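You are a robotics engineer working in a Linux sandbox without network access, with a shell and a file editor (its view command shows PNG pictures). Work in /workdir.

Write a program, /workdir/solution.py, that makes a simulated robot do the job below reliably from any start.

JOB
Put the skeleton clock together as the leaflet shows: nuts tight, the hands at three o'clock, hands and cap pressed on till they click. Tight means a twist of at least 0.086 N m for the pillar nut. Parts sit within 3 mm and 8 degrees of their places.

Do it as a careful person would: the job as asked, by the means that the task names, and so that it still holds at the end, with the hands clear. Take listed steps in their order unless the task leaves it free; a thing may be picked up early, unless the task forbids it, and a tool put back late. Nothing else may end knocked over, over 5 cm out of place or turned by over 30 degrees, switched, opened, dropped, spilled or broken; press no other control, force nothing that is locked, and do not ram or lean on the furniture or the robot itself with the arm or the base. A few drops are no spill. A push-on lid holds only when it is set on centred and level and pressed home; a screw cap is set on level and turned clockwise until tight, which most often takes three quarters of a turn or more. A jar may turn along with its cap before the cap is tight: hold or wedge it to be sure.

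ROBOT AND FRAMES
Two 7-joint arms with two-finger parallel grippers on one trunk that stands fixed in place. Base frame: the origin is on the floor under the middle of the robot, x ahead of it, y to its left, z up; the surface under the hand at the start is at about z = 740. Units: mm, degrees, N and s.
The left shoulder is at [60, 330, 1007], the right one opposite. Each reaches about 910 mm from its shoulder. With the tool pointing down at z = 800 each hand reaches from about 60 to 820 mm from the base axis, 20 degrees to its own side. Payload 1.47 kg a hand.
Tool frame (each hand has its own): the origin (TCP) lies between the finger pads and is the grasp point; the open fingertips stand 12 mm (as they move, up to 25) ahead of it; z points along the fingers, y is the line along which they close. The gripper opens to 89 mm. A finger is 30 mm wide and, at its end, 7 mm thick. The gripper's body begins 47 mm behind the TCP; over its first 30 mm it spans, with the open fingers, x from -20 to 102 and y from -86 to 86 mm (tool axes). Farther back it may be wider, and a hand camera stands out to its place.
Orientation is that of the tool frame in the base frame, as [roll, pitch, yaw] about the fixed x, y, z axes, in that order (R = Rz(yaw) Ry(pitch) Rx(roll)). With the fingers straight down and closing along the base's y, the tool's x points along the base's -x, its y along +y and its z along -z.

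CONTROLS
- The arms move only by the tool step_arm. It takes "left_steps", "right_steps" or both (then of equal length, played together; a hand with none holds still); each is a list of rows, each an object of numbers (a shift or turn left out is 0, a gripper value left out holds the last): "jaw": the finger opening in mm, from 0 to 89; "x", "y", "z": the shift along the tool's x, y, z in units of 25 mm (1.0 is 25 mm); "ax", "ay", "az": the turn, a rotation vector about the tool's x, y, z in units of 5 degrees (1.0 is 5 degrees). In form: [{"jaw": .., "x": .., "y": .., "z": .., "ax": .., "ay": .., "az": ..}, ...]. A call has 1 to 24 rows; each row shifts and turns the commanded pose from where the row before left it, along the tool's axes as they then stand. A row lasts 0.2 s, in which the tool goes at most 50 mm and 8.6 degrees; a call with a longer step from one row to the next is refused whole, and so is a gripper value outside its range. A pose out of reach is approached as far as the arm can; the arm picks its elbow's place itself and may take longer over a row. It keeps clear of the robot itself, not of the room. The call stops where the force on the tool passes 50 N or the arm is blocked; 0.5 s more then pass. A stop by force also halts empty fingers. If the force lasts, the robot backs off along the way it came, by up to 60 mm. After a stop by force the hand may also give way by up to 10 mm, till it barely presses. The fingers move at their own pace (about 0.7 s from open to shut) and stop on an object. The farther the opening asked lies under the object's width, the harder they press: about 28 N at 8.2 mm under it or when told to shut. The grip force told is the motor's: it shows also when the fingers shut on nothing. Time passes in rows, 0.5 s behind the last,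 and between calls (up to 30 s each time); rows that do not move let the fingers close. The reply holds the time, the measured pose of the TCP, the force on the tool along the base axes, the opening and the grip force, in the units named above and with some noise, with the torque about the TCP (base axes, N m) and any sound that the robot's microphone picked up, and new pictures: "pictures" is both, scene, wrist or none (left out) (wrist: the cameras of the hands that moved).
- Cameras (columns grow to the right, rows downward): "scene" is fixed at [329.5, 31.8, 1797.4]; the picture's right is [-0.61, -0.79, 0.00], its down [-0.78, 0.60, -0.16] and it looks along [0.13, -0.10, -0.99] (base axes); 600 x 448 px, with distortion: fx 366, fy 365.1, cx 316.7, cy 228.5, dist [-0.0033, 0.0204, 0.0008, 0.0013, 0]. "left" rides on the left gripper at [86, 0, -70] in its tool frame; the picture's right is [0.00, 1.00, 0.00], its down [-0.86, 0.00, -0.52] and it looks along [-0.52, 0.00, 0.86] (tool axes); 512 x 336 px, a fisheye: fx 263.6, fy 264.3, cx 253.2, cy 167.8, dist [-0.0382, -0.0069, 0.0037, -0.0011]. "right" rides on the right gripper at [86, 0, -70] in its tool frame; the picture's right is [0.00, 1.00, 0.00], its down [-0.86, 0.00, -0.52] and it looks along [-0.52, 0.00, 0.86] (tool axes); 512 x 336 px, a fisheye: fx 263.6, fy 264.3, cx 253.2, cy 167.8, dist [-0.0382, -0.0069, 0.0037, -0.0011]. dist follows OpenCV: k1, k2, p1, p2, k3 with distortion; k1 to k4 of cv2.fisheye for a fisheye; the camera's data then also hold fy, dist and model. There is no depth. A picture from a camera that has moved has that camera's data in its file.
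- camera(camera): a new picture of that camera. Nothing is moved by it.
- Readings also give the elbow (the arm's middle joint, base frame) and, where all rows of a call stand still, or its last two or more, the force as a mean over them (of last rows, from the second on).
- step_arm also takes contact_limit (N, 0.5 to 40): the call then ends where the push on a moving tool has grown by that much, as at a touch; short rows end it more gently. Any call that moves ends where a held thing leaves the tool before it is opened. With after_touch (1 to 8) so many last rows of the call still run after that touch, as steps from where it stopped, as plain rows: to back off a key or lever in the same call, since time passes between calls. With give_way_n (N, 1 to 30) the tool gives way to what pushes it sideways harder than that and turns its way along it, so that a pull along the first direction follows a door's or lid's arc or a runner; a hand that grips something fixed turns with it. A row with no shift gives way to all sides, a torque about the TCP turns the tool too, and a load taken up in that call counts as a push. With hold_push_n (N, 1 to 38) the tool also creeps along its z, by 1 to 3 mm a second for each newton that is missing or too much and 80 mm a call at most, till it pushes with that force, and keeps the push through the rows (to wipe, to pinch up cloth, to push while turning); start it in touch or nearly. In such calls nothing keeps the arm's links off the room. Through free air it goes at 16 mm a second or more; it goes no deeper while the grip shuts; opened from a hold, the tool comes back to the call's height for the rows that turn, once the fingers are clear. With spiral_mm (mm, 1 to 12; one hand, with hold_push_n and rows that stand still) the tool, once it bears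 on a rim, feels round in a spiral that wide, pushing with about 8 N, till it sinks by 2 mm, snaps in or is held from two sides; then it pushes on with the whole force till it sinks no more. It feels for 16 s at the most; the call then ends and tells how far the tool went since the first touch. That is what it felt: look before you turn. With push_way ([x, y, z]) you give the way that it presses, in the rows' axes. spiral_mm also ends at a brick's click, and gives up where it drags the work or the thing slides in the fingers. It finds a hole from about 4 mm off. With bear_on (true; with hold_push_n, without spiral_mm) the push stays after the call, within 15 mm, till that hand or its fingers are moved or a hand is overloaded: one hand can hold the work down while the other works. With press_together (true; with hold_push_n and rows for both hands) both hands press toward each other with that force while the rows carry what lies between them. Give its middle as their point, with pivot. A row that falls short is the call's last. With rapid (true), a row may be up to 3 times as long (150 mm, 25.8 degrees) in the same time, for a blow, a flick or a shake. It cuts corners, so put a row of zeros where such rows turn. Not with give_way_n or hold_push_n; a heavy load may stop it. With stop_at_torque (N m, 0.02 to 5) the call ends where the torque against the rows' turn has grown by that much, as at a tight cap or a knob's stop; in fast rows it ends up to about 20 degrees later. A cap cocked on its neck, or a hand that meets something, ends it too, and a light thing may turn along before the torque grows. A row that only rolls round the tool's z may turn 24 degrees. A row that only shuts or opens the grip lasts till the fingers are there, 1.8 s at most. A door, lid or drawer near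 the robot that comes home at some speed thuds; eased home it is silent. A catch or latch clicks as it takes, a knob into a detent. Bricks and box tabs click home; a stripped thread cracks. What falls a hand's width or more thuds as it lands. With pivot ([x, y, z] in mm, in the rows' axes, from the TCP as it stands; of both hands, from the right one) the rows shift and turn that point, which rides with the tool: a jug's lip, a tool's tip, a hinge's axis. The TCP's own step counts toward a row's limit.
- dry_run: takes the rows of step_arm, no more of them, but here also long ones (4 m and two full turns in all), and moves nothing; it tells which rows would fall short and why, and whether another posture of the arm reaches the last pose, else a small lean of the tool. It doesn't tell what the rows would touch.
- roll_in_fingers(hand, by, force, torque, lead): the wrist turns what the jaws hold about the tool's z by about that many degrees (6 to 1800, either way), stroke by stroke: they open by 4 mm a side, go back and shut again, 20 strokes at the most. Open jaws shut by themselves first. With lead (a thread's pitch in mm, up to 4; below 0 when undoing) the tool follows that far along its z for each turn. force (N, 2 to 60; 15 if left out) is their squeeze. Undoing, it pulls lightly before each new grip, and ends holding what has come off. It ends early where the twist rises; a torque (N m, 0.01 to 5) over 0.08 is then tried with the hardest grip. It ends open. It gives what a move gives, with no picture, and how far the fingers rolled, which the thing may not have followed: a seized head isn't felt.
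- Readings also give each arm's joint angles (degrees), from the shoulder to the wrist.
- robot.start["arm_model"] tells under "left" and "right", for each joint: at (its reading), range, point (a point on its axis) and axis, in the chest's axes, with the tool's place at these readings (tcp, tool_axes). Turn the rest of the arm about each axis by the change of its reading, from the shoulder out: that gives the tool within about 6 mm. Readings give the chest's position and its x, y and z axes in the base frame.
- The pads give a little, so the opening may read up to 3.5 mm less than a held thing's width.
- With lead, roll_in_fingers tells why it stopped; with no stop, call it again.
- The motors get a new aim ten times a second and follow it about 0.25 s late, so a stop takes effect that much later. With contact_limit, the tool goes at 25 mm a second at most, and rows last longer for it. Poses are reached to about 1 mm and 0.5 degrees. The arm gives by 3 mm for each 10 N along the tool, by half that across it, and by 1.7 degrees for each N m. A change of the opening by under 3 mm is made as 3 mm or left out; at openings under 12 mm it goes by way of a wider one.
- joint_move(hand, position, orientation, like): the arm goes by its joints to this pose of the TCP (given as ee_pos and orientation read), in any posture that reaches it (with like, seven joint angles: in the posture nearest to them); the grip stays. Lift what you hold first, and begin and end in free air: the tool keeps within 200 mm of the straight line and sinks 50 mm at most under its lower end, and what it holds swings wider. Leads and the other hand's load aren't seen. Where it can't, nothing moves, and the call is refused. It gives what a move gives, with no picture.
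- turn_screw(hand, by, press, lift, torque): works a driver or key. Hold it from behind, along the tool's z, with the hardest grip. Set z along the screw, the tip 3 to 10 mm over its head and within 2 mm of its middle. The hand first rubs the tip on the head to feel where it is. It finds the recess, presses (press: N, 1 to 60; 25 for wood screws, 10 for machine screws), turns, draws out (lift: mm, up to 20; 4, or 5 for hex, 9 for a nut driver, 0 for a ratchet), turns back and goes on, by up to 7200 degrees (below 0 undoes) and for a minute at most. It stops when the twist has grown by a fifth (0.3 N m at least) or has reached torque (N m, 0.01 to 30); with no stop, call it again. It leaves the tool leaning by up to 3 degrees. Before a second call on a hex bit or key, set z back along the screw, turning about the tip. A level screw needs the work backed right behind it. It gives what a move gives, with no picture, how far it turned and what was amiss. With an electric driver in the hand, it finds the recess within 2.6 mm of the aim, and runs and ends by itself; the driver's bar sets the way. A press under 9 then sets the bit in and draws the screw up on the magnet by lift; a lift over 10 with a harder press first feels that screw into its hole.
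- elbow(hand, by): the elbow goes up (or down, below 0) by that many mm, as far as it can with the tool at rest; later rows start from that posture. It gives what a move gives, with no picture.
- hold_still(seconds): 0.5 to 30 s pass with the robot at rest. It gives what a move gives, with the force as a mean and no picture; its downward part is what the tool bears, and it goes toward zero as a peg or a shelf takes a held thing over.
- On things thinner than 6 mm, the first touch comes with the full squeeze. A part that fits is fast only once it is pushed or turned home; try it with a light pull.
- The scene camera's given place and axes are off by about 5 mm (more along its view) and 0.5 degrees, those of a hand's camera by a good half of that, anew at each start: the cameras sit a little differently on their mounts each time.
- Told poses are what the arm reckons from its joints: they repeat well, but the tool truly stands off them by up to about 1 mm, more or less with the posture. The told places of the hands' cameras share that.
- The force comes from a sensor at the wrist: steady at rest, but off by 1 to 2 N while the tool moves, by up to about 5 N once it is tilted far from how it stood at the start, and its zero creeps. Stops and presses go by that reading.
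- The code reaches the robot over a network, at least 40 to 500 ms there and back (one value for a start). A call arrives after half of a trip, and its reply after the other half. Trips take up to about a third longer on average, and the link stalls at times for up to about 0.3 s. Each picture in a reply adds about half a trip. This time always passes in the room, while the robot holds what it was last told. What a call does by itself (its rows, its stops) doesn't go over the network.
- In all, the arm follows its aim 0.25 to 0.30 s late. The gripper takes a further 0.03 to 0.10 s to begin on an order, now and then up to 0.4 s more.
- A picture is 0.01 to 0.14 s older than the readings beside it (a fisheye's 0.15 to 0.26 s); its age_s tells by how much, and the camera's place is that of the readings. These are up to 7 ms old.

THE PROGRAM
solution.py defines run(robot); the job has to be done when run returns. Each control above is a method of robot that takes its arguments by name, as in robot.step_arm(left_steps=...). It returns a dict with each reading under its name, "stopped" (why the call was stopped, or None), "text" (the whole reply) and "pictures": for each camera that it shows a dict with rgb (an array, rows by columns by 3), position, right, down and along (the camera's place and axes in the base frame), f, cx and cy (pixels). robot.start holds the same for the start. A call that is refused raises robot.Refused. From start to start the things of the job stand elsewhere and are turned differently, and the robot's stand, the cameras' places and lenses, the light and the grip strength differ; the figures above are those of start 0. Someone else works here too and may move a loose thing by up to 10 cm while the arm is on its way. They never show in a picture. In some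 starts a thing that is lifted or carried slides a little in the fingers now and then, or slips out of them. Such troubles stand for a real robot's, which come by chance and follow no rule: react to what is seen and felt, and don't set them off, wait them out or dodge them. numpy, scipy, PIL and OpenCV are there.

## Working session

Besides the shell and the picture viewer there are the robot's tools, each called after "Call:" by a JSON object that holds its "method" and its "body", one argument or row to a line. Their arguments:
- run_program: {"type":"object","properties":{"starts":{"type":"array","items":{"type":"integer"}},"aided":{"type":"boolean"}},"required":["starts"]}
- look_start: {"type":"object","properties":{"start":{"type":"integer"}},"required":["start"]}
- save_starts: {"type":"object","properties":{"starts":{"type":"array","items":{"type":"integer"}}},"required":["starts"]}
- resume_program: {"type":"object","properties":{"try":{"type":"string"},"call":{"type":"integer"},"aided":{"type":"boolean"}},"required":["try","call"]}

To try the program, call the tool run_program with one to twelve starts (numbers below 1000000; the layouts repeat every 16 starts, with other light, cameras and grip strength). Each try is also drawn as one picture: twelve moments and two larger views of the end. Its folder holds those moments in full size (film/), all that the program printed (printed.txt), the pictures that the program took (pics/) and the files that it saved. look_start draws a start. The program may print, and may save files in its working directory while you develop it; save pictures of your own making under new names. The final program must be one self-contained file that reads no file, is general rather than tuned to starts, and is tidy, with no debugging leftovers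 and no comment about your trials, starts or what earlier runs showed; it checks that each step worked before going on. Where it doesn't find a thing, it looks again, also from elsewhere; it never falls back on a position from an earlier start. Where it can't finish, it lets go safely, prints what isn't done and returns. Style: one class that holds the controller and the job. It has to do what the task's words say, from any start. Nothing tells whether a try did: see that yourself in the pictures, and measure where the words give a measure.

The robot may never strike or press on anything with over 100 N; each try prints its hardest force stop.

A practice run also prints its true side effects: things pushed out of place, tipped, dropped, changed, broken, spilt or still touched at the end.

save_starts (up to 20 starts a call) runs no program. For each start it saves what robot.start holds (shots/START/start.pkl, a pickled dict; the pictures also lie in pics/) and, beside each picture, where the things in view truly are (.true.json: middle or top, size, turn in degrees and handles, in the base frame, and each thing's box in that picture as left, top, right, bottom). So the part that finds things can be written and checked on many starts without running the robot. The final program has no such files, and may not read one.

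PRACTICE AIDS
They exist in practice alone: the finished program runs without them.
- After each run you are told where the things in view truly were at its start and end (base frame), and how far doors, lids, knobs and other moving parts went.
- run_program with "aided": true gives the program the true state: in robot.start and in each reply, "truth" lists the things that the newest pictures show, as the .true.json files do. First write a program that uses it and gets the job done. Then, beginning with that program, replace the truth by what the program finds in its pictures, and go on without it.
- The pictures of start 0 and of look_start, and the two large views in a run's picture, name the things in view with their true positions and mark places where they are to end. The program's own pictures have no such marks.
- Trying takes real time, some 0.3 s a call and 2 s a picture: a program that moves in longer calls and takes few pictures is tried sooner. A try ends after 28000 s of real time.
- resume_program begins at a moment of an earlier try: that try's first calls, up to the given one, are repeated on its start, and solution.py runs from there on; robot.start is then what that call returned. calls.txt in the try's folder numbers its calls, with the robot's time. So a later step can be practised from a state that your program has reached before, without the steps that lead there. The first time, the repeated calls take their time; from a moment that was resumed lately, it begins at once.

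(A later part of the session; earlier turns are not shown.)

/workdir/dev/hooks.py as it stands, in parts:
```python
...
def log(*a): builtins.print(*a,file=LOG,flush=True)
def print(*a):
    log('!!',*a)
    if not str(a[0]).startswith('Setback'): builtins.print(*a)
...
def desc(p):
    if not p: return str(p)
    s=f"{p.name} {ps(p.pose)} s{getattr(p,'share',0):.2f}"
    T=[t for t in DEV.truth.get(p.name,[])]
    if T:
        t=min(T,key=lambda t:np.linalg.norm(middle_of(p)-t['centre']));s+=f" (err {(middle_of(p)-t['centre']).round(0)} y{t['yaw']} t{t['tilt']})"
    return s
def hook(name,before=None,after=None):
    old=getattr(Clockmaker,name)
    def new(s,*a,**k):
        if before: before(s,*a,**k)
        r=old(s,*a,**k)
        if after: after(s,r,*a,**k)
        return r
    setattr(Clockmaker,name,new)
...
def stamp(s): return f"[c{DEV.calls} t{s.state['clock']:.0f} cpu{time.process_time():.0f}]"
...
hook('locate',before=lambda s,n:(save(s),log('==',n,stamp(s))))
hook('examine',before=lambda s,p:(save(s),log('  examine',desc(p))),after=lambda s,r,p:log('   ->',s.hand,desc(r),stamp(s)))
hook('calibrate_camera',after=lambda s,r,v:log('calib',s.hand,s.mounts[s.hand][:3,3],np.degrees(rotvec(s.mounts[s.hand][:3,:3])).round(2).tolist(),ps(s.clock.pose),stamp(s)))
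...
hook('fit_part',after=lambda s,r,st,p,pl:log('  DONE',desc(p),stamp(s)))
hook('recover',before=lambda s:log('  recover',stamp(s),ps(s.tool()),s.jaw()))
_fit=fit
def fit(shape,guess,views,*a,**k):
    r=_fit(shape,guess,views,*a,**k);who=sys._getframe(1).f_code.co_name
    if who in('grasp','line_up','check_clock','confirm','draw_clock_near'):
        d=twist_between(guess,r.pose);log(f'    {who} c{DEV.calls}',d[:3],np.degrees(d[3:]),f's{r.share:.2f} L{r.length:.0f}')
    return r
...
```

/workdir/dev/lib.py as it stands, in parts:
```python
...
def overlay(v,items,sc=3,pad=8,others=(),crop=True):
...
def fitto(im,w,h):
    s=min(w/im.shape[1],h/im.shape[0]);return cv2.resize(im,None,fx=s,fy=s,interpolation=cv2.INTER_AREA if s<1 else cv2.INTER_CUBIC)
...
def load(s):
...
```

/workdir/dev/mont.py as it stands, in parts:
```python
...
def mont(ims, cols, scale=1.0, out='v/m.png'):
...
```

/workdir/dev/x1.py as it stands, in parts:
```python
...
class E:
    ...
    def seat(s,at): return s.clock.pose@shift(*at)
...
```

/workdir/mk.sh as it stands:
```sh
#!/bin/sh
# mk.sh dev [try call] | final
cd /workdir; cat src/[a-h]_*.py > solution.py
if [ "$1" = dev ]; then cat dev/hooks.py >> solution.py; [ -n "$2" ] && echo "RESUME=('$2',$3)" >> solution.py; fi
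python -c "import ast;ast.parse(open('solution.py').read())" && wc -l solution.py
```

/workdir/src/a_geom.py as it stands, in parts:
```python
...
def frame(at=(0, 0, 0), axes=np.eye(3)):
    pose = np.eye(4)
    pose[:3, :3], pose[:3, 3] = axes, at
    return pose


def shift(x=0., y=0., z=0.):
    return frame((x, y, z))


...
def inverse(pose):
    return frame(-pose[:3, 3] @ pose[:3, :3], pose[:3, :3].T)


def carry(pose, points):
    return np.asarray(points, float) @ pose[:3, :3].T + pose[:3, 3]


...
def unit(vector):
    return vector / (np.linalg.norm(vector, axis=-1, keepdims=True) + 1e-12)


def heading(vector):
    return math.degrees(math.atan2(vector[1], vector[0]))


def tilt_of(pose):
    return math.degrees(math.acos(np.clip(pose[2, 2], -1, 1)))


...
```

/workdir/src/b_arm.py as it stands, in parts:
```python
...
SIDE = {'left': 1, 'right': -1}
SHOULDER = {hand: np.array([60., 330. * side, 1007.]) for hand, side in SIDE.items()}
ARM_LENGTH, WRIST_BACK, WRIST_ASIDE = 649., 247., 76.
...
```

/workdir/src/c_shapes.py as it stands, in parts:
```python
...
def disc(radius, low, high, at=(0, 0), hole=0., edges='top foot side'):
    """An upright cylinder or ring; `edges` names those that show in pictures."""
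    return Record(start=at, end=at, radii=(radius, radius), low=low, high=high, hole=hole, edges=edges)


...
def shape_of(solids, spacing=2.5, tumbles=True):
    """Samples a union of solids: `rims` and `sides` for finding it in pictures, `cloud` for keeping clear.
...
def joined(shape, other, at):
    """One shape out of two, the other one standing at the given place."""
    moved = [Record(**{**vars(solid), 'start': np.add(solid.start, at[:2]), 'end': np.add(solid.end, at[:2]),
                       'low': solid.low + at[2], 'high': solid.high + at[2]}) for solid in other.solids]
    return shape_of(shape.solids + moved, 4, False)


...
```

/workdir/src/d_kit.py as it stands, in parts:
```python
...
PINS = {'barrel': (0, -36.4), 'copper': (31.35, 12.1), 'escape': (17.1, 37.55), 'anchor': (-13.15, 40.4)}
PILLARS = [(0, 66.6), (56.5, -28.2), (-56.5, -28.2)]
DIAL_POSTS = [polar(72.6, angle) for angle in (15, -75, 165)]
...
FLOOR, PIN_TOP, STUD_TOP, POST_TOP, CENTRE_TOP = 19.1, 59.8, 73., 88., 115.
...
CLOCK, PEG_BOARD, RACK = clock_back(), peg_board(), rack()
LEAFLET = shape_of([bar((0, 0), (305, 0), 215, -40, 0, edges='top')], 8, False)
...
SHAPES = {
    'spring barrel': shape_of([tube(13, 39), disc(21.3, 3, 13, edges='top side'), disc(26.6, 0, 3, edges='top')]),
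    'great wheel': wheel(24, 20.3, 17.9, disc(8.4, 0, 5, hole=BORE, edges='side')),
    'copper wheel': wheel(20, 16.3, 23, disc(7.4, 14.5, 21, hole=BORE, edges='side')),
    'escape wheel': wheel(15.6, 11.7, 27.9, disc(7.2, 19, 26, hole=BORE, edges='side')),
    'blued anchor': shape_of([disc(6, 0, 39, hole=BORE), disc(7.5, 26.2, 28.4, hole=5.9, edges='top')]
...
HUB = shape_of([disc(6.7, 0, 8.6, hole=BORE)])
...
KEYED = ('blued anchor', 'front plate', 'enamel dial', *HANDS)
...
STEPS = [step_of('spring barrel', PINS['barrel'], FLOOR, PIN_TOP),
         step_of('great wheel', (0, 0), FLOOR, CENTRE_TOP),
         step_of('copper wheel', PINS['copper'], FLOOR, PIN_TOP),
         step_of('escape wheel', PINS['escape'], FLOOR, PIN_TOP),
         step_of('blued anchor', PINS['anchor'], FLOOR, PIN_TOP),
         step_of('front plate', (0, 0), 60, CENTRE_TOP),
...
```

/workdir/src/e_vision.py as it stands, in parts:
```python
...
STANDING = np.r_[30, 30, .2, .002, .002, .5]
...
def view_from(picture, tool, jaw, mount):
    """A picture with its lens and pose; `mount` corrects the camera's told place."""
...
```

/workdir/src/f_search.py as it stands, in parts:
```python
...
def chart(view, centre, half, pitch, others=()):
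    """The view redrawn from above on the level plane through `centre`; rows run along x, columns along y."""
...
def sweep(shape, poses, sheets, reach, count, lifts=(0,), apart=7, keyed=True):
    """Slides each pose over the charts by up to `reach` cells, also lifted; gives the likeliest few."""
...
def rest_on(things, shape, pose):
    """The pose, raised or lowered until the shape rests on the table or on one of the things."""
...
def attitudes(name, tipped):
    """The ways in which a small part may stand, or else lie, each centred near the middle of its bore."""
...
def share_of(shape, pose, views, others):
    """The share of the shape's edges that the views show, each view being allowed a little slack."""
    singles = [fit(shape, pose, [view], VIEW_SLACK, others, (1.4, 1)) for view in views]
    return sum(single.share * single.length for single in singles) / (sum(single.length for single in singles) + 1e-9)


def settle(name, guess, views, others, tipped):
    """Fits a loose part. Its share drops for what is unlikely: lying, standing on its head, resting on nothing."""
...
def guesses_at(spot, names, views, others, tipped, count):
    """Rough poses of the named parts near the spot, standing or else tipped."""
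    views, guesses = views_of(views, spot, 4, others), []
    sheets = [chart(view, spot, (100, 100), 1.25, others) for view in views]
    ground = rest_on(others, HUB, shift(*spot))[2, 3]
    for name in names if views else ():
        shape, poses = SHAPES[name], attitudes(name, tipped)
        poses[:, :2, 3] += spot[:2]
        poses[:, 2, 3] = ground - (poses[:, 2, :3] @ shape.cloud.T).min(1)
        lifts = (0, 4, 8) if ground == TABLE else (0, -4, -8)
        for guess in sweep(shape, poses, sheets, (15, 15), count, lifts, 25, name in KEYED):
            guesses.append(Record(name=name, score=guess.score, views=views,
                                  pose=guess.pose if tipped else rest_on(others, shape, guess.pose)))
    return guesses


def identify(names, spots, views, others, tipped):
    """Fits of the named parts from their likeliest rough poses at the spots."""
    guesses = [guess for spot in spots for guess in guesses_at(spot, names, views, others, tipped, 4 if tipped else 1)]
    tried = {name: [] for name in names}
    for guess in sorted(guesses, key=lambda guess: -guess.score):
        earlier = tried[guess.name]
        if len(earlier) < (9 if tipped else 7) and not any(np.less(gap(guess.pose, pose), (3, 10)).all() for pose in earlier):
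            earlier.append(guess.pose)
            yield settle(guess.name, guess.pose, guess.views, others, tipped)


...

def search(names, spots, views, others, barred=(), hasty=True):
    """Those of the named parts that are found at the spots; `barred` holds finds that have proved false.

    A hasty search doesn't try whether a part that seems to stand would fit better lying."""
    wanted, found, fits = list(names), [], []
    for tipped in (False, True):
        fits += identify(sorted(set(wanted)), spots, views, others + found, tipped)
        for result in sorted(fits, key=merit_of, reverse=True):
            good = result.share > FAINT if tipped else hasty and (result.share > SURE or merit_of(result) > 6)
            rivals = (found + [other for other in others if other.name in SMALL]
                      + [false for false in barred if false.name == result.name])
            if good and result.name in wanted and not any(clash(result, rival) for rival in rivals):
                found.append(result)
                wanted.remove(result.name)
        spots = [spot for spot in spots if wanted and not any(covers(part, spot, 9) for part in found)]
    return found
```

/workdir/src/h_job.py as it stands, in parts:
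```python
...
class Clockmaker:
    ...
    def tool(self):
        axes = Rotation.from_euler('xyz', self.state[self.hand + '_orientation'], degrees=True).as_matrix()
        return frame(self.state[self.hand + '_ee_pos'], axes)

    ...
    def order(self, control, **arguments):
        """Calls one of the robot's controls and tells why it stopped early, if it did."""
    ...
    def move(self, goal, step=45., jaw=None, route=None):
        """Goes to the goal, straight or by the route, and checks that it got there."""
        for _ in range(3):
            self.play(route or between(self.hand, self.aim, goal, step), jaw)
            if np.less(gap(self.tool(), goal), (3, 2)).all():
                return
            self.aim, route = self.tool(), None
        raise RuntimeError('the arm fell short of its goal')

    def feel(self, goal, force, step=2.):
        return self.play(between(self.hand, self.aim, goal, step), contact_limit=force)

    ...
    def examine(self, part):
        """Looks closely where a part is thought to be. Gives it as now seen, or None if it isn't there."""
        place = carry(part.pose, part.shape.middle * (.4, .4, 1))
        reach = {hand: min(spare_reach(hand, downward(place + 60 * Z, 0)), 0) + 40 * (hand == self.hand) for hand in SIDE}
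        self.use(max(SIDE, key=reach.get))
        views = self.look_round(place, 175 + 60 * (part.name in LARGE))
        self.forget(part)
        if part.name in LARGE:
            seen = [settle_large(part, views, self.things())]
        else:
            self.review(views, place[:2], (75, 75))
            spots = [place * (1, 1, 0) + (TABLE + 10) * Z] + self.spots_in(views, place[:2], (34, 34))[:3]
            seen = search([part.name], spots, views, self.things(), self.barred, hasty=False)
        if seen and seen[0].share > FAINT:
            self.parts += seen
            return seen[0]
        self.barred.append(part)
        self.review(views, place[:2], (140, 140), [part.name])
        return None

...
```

View /workdir/runs/012_start2/film.png

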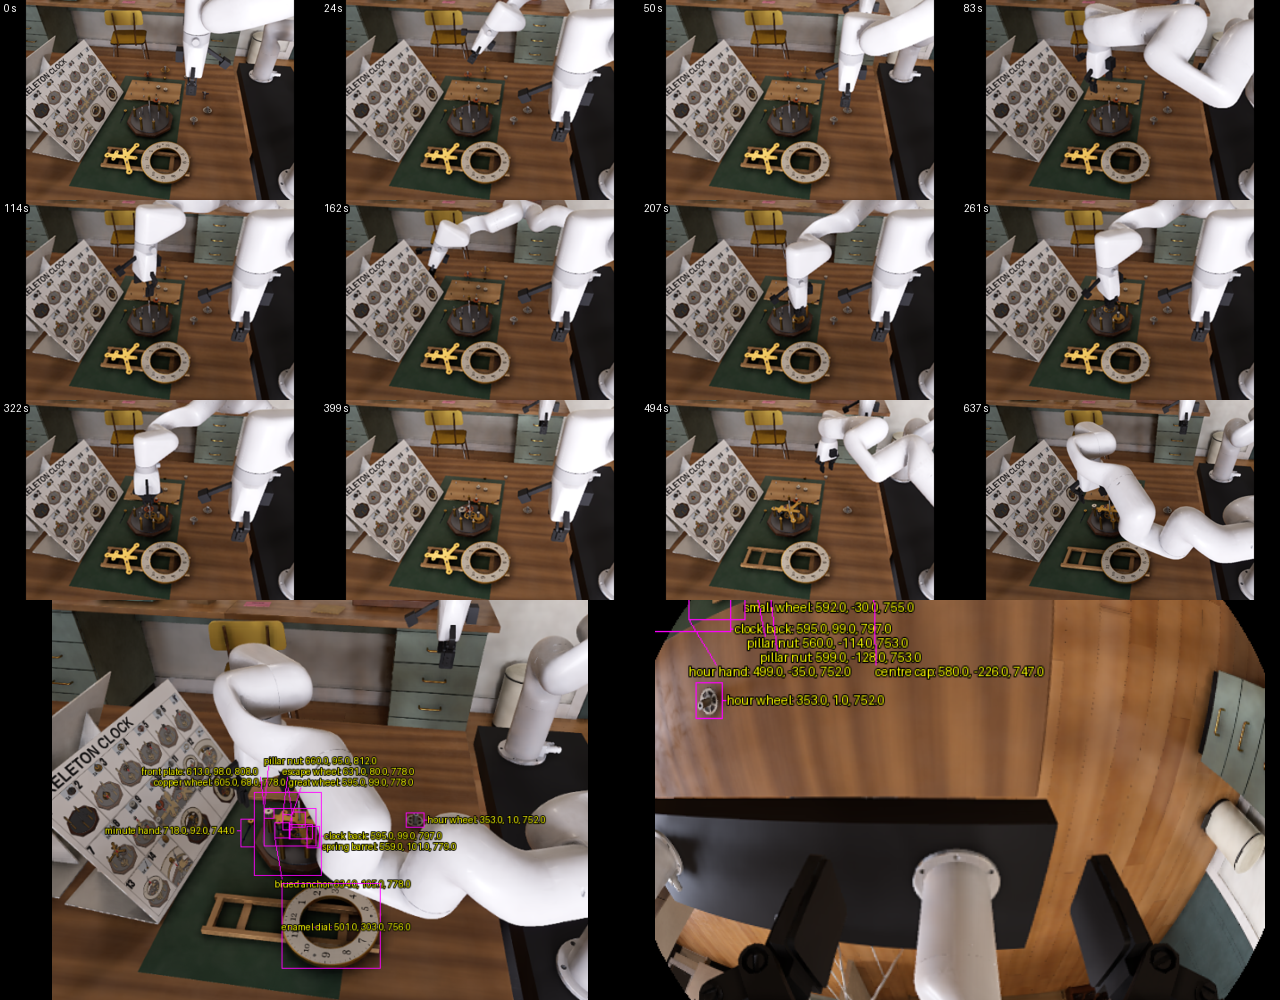

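```bash
cd /workdir; cat >> dev/lib.py <<'E'
def shots(run):
    out=[];f=open(f'/workdir/runs/{run}/shots.pkl','rb')
    while True:
        try: p=pickle.load(f)
        except EOFError: return out
        out.append(p)
def V(p):
    p=dict(p);p['rgb']=cv2.imdecode(p['png'],1)
    v=view_from(p,frame(p['tcp'],p['R']),p['jaw'],p['mount']);v.p=p;v.hand=p['hand'];v.call=p['call'];return v
def views_at(run,a,b): return [V(p) for p in shots(run) if a<=p['call']<=b]
def world(run,call):
    f=open(f'/workdir/runs/{run}/states.pkl','rb');best=None
    while True:
        try: c,d=pickle.load(f)
        except EOFError: break
        if c<=call: best=d
    w=Record(**best);S={**SHAPES,'peg board':PEG_BOARD,'rack':RACK,'leaflet':LEAFLET,'clock':CLOCK}
    w.things=[w.clock,*w.fixtures.values(),*w.parts]
    for p in w.things+w.barred: p.shape=S[p.name]
    for st in STEPS[:len(STEPS)-len(w.steps_left)]: w.clock.shape=joined(w.clock.shape,SHAPES[st.name],st.seat[:3,3])
    return w
def ps(T): return f"{T[:3,3].round(1)} y{heading(T[:,0] if tilt_of(T)<9 else T[:,2]):.1f} t{tilt_of(T):.1f}"
E
cat dev/mont.py; cat > dev/q1.py <<'E'
from lib import *
W=views_at('012_start3',179,184)+views_at('012_start3',227,234)
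print([(v.call,v.p['tag']) for v in W])
ims=[v.p['rgb'][::-1,::-1,::-1] for v in W]
cv2.imwrite('/tmp/a.png',np.vstack([np.hstack(ims[:3]),np.hstack(ims[3:6])]))
w=world('012_start3',227);part=[p for p in w.parts if p.name=='escape wheel'][0];oth=[t for t in w.things if t is not part]
r=settle(part.name,part.pose,W[3:],oth,True);print(ps(r.pose),r.share,r.length,share_of(r.shape,r.pose,W[3:],oth),rest_on(oth,r.shape,r.pose)[2,3])
print([ (ps(b.pose),b.name) for b in w.barred])
place=carry(part.pose,part.shape.middle*(.4,.4,1))
for r in identify([part.name],[place*(1,1,0)+750*Z],W[3:],oth,True): print(ps(r.pose),round(r.share,2),round(r.length))
E
export OMP_NUM_THREADS=1 OPENBLAS_NUM_THREADS=1; cd dev; python q1.py
```

```text
import sys, cv2, numpy as np
def mont(ims, cols, scale=1.0, out='v/m.png'):
    ims=[cv2.resize(i,None,fx=scale,fy=scale,interpolation=cv2.INTER_CUBIC) for i in ims]
    h=max(i.shape[0] for i in ims); w=max(i.shape[1] for i in ims)
    rows=(len(ims)+cols-1)//cols
    m=np.zeros((rows*h,cols*w,3),np.uint8)
    for k,i in enumerate(ims):
        if i.ndim==2: i=cv2.cvtColor(i,cv2.COLOR_GRAY2BGR)
        m[k//cols*h:k//cols*h+i.shape[0],k%cols*w:k%cols*w+i.shape[1]]=i
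    cv2.imwrite(out,m)
if __name__=='__main__':
    cols=int(sys.argv[1]); sc=float(sys.argv[2])
    mont([cv2.imread(f) for f in sys.argv[3:]],cols,sc)
[(180, 'look_round'), (182, 'look_round'), (184, 'look_round'), (230, 'look_round'), (232, 'look_round'), (234, 'look_round')]
[ 741.9 -196.6  751.6] y140.5 t70.0 0.4619074190127517 1042.098715408349 0.49190741901275165 753.5735457236125
[('[ 661.8 -129.6  747.8] y-0.4 t0.0', 'escape wheel')]
[ 740.  -193.3  746.1] y143.0 t57.0 0.23 1056
[ 710.3 -198.9  752.6] y47.6 t75.5 0.23 914
[ 706.5 -204.5  762.7] y48.6 t105.1 0.12 1088
[ 745.7 -163.2  754.6] y-132.5 t73.0 0.22 1104
```

View /tmp/a.png

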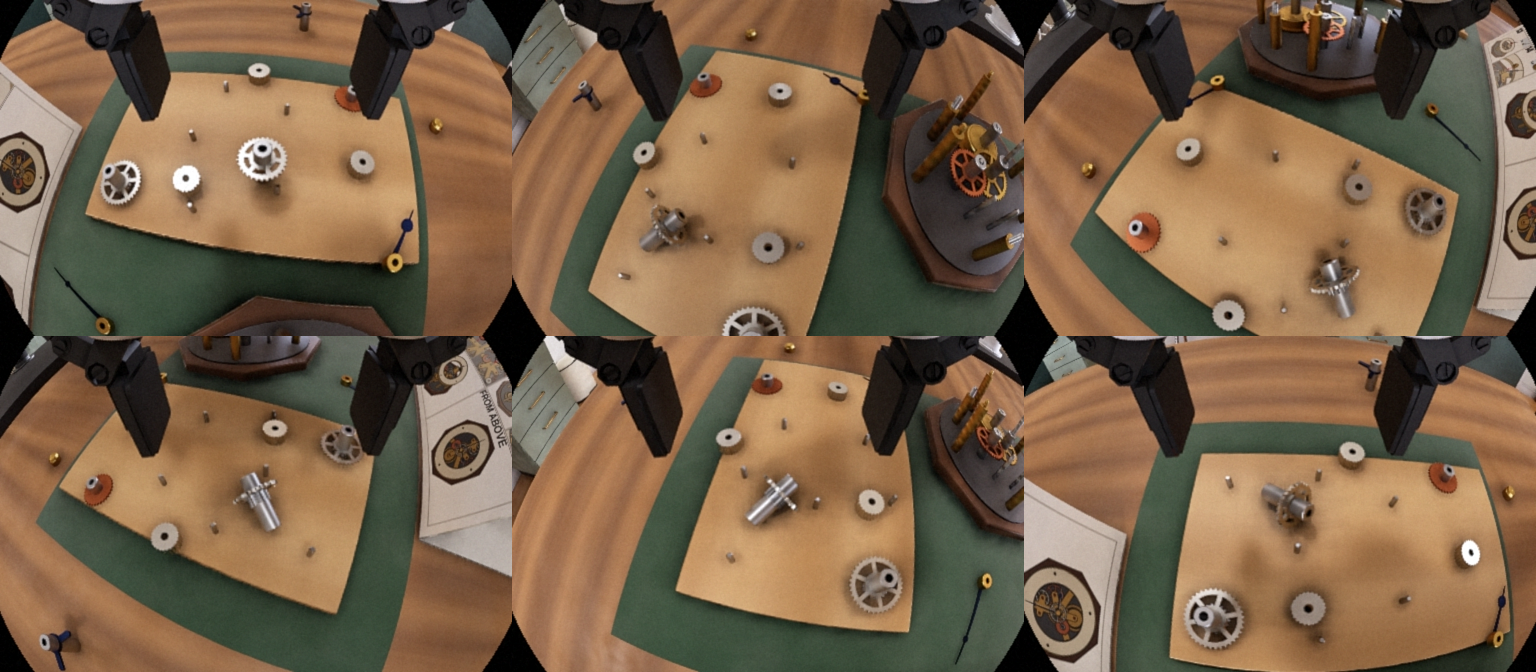

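```bash
cd /workdir/dev; cat >> q1.py <<'E'
spot=place*(1,1,0)+750*Z
views=W[3:];sheets=[chart(v,spot,(100,100),1.25,oth) for v in views];shape=part.shape
poses=attitudes(part.name,True);poses[:,:2,3]+=spot[:2];ground=rest_on(oth,HUB,shift(*spot))[2,3];print(ground)
poses[:,2,3]=ground-(poses[:,2,:3]@shape.cloud.T).min(1)
for g in sweep(shape,poses,sheets,(15,15),10,(0,-4,-8),5,False):
    r=settle(part.name,g.pose,views,oth,True);print(ps(g.pose),round(g.score,2),'->',ps(r.pose),round(r.share,2))
r=settle(part.name,part.pose,views,oth,True)
mont([fitto(overlay(v,[(shape,r.pose)],6),400,400) for v in views],3,1,'/tmp/a.png')
E
export OMP_NUM_THREADS=1 OPENBLAS_NUM_THREADS=1; python q1.py | tail -11
```

```text
747.8506624578677
[ 740.5 -193.   744.6] y144.0 t57.0 7.17 -> [ 740.  -193.3  746.1] y143.0 t57.0 0.23
[ 742.3 -195.6  751.1] y144.0 t73.0 6.94 -> [ 741.7 -196.5  751.1] y140.8 t70.0 0.46
[ 735.7 -198.   744.6] y132.0 t57.0 5.69 -> [ 738.2 -197.2  747.1] y135.3 t61.0 0.26
[ 741.  -197.3  755.1] y132.0 t73.0 5.1 -> [ 740.8 -197.3  752.6] y132.4 t71.0 0.28
[ 744.3 -189.7  751.1] y156.0 t73.0 4.89 -> [ 744.  -190.8  750.2] y154.3 t71.3 0.24
[ 711.  -198.5  751.1] y48.0 t73.0 4.75 -> [ 710.3 -198.9  752.6] y47.6 t75.5 0.23
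[ 706.7 -200.4  759.3] y48.0 t90.0 4.67 -> [ 707.9 -201.3  758. ] y49.8 t88.9 0.19
[ 742.2 -187.5  744.6] y156.0 t57.0 4.6 -> [ 742.  -189.7  745.2] y151.1 t60.2 0.13
[ 712.5 -201.5  755.3] y60.0 t90.0 4.41 -> [ 712.3 -201.9  755.4] y58.7 t91.3 0.04
[ 706.  -204.8  762.8] y48.0 t107.0 4.17 -> [ 706.5 -204.5  762.7] y48.6 t105.1 0.12
```

View /tmp/a.png

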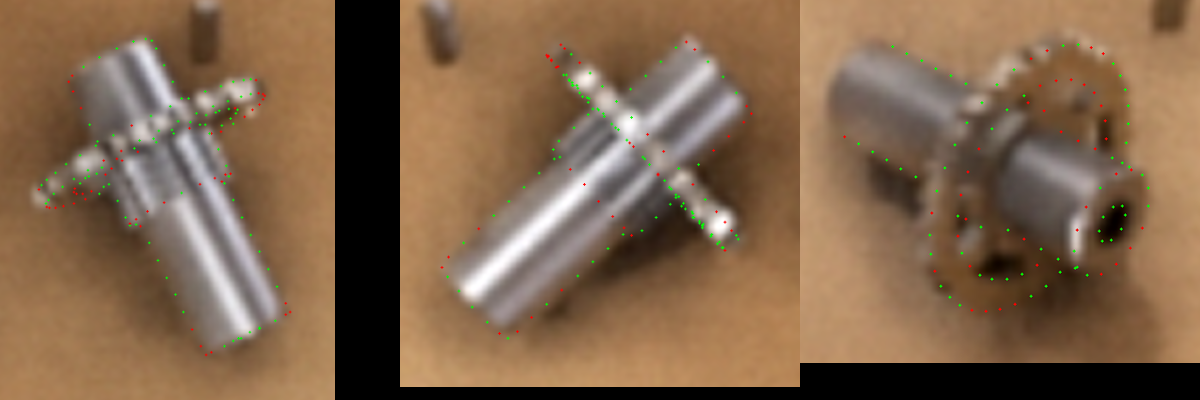

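```bash
cd /workdir/dev; cat > q2.py <<'E'
from lib import *
for run in ['012_start2','012_start3']:
  S=shots(run)
  for h in SIDE:
    W=[V(p) for p in S if p['tag']=='look_round' and p['call']<=70 and p['hand']==h]
    m=[p['mount'] for p in S if p['hand']==h][-1]
    if np.allclose(m,np.eye(4)): m=world(run,70).mounts[h]
    for v in W: v.pose=v.told@m
    w=world(run,70);c=fit(CLOCK,w.clock.pose,W,STANDING).pose
    out=[]
    for at,sol in [(a,[disc(5.5,FLOOR,59.4,edges='top side'),disc(2.6,60,STUD_TOP,edges='side')]) for a in PILLARS]+[(a,[disc(5,FLOOR,79.4,edges='top side'),disc(1.9,80,88,edges='side')]) for a in DIAL_POSTS]+[(a,[disc(2.1,FLOOR,59,edges='side')]) for a in PINS.values()]+[((0,0),[disc(2.3,FLOOR,114,edges='side')])]:
        r=fit(shape_of(sol,2),c@shift(*at),W,STANDING*(1,1,1,1,1,.01));out.append((inverse(c)@r.pose)[:2,3]-at)
    print(run,h,len(W),' '.join(f'({a:.1f},{b:.1f})' for a,b in out))
E
export OMP_NUM_THREADS=1 OPENBLAS_NUM_THREADS=1; python q2.py; grep -i "nut" ../runs/008_start2/printed.txt | head -20 | cut -c1-220
```

```text
012_start2 left 6 (0.2,-0.4) (-0.1,-0.3) (0.4,0.0) (-0.1,-0.1) (0.1,0.0) (0.2,-0.1) (-0.4,-0.7) (-0.8,-0.8) (-0.7,-0.3) (-0.3,-0.4) (-0.8,-0.2)
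012_start2 right 6 (0.1,-0.1) (0.1,-0.0) (0.2,0.0) (0.0,-0.0) (-0.0,-0.0) (0.2,0.0) (-0.3,-0.3) (-0.5,-0.1) (0.3,-0.0) (-0.2,0.2) (-0.3,-0.3)
012_start3 left 6 (0.1,-0.2) (0.1,-0.1) (0.1,-0.2) (0.0,-0.2) (0.1,0.0) (0.2,0.0) (0.7,-0.2) (0.2,0.6) (0.0,-0.1) (0.3,-0.2) (-0.0,-0.5)
012_start3 right 6 (0.1,-0.2) (0.1,-0.1) (0.4,0.1) (0.1,-0.1) (0.2,0.0) (0.3,-0.1) (-0.0,0.1) (0.3,0.2) (-0.2,-0.1) (-0.2,-0.4) (-0.3,-0.1)
```

```bash
cd /workdir; python - <<'E'
import re
def sub(f,a,b):
    s=open(f).read(); assert s.count(a)==1,(f,a,s.count(a)); open(f,'w').write(s.replace(a,b))
sub('src/f_search.py',"count, lifts, 25, name in KEYED)","count, lifts, 15, name in KEYED)")
sub('src/f_search.py',"tipped, 4 if tipped else 1)]","tipped, 5 if tipped else 1)]")
sub('src/f_search.py',"(9 if tipped else 7)","(12 if tipped else 7)")
sub('src/f_search.py','''def search(names, spots, views, others, barred=(), hasty=True):
    """Those of the named parts that are found at the spots; `barred` holds finds that have proved false.

    A hasty search doesn't try whether a part that seems to stand would fit better lying."""
    wanted, found, fits = list(names), [], []
''','''def search(names, spots, views, others, barred=(), earlier=None):
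    """Those of the named parts that are found at the spots; `barred` holds finds that have proved false.

    An earlier find is put to the test against all other ways of standing and lying."""
    wanted, found = list(names), []
    fits = [settle(earlier.name, earlier.pose, views, others, tilt_of(earlier.pose) > 9)] if earlier else []
''')
sub('src/f_search.py',"else hasty and (","else not earlier and (")
sub('src/h_job.py',"self.barred, hasty=False)","self.barred, part)")
sub('src/h_job.py','''            self.aim, route = self.tool(), None
        raise''','''            self.raise_elbow()
            self.aim, route = self.tool(), None
        raise''')
sub('src/h_job.py','''    def feel(self''','''    def raise_elbow(self):
        """Lifts an elbow that has sunk to the side, where it hampers the arm."""
        across = unit(np.cross(Z, carry(self.tool(), -WRIST_BACK * Z) - SHOULDER[self.hand]))
        if abs((self.state[self.hand + '_elbow'] - SHOULDER[self.hand]) @ across) > 90:
            self.order('elbow', hand=self.hand, by=200)

    def feel(self''')
sub('dev/hooks.py',"hook('recover',","""def J(s):
    a=unit(np.cross(Z,carry(s.tool(),-WRIST_BACK*Z)-SHOULDER[s.hand]));e=np.array(s.state[s.hand+'_elbow'])
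    return f"J{np.round(s.state[s.hand+'_joint angles']).astype(int).tolist()} side {(e-SHOULDER[s.hand])@a:.0f} ez {e[2]:.0f}"
hook('raise_elbow',before=lambda s:log('    short',stamp(s),ps(s.tool()),'aim',ps(s.aim),J(s),repr(s.state['text'][:260])),after=lambda s,r:log('      now',J(s)))
hook('line_up',after=lambda s,r,*a:log('    posture',J(s)))
hook('recover',""")
sub('dev/hooks.py',"s.hand,desc(r),stamp(s))","s.hand,desc(r),stamp(s),J(s))")
E
./mk.sh dev
```

```text
1672 solution.py
```

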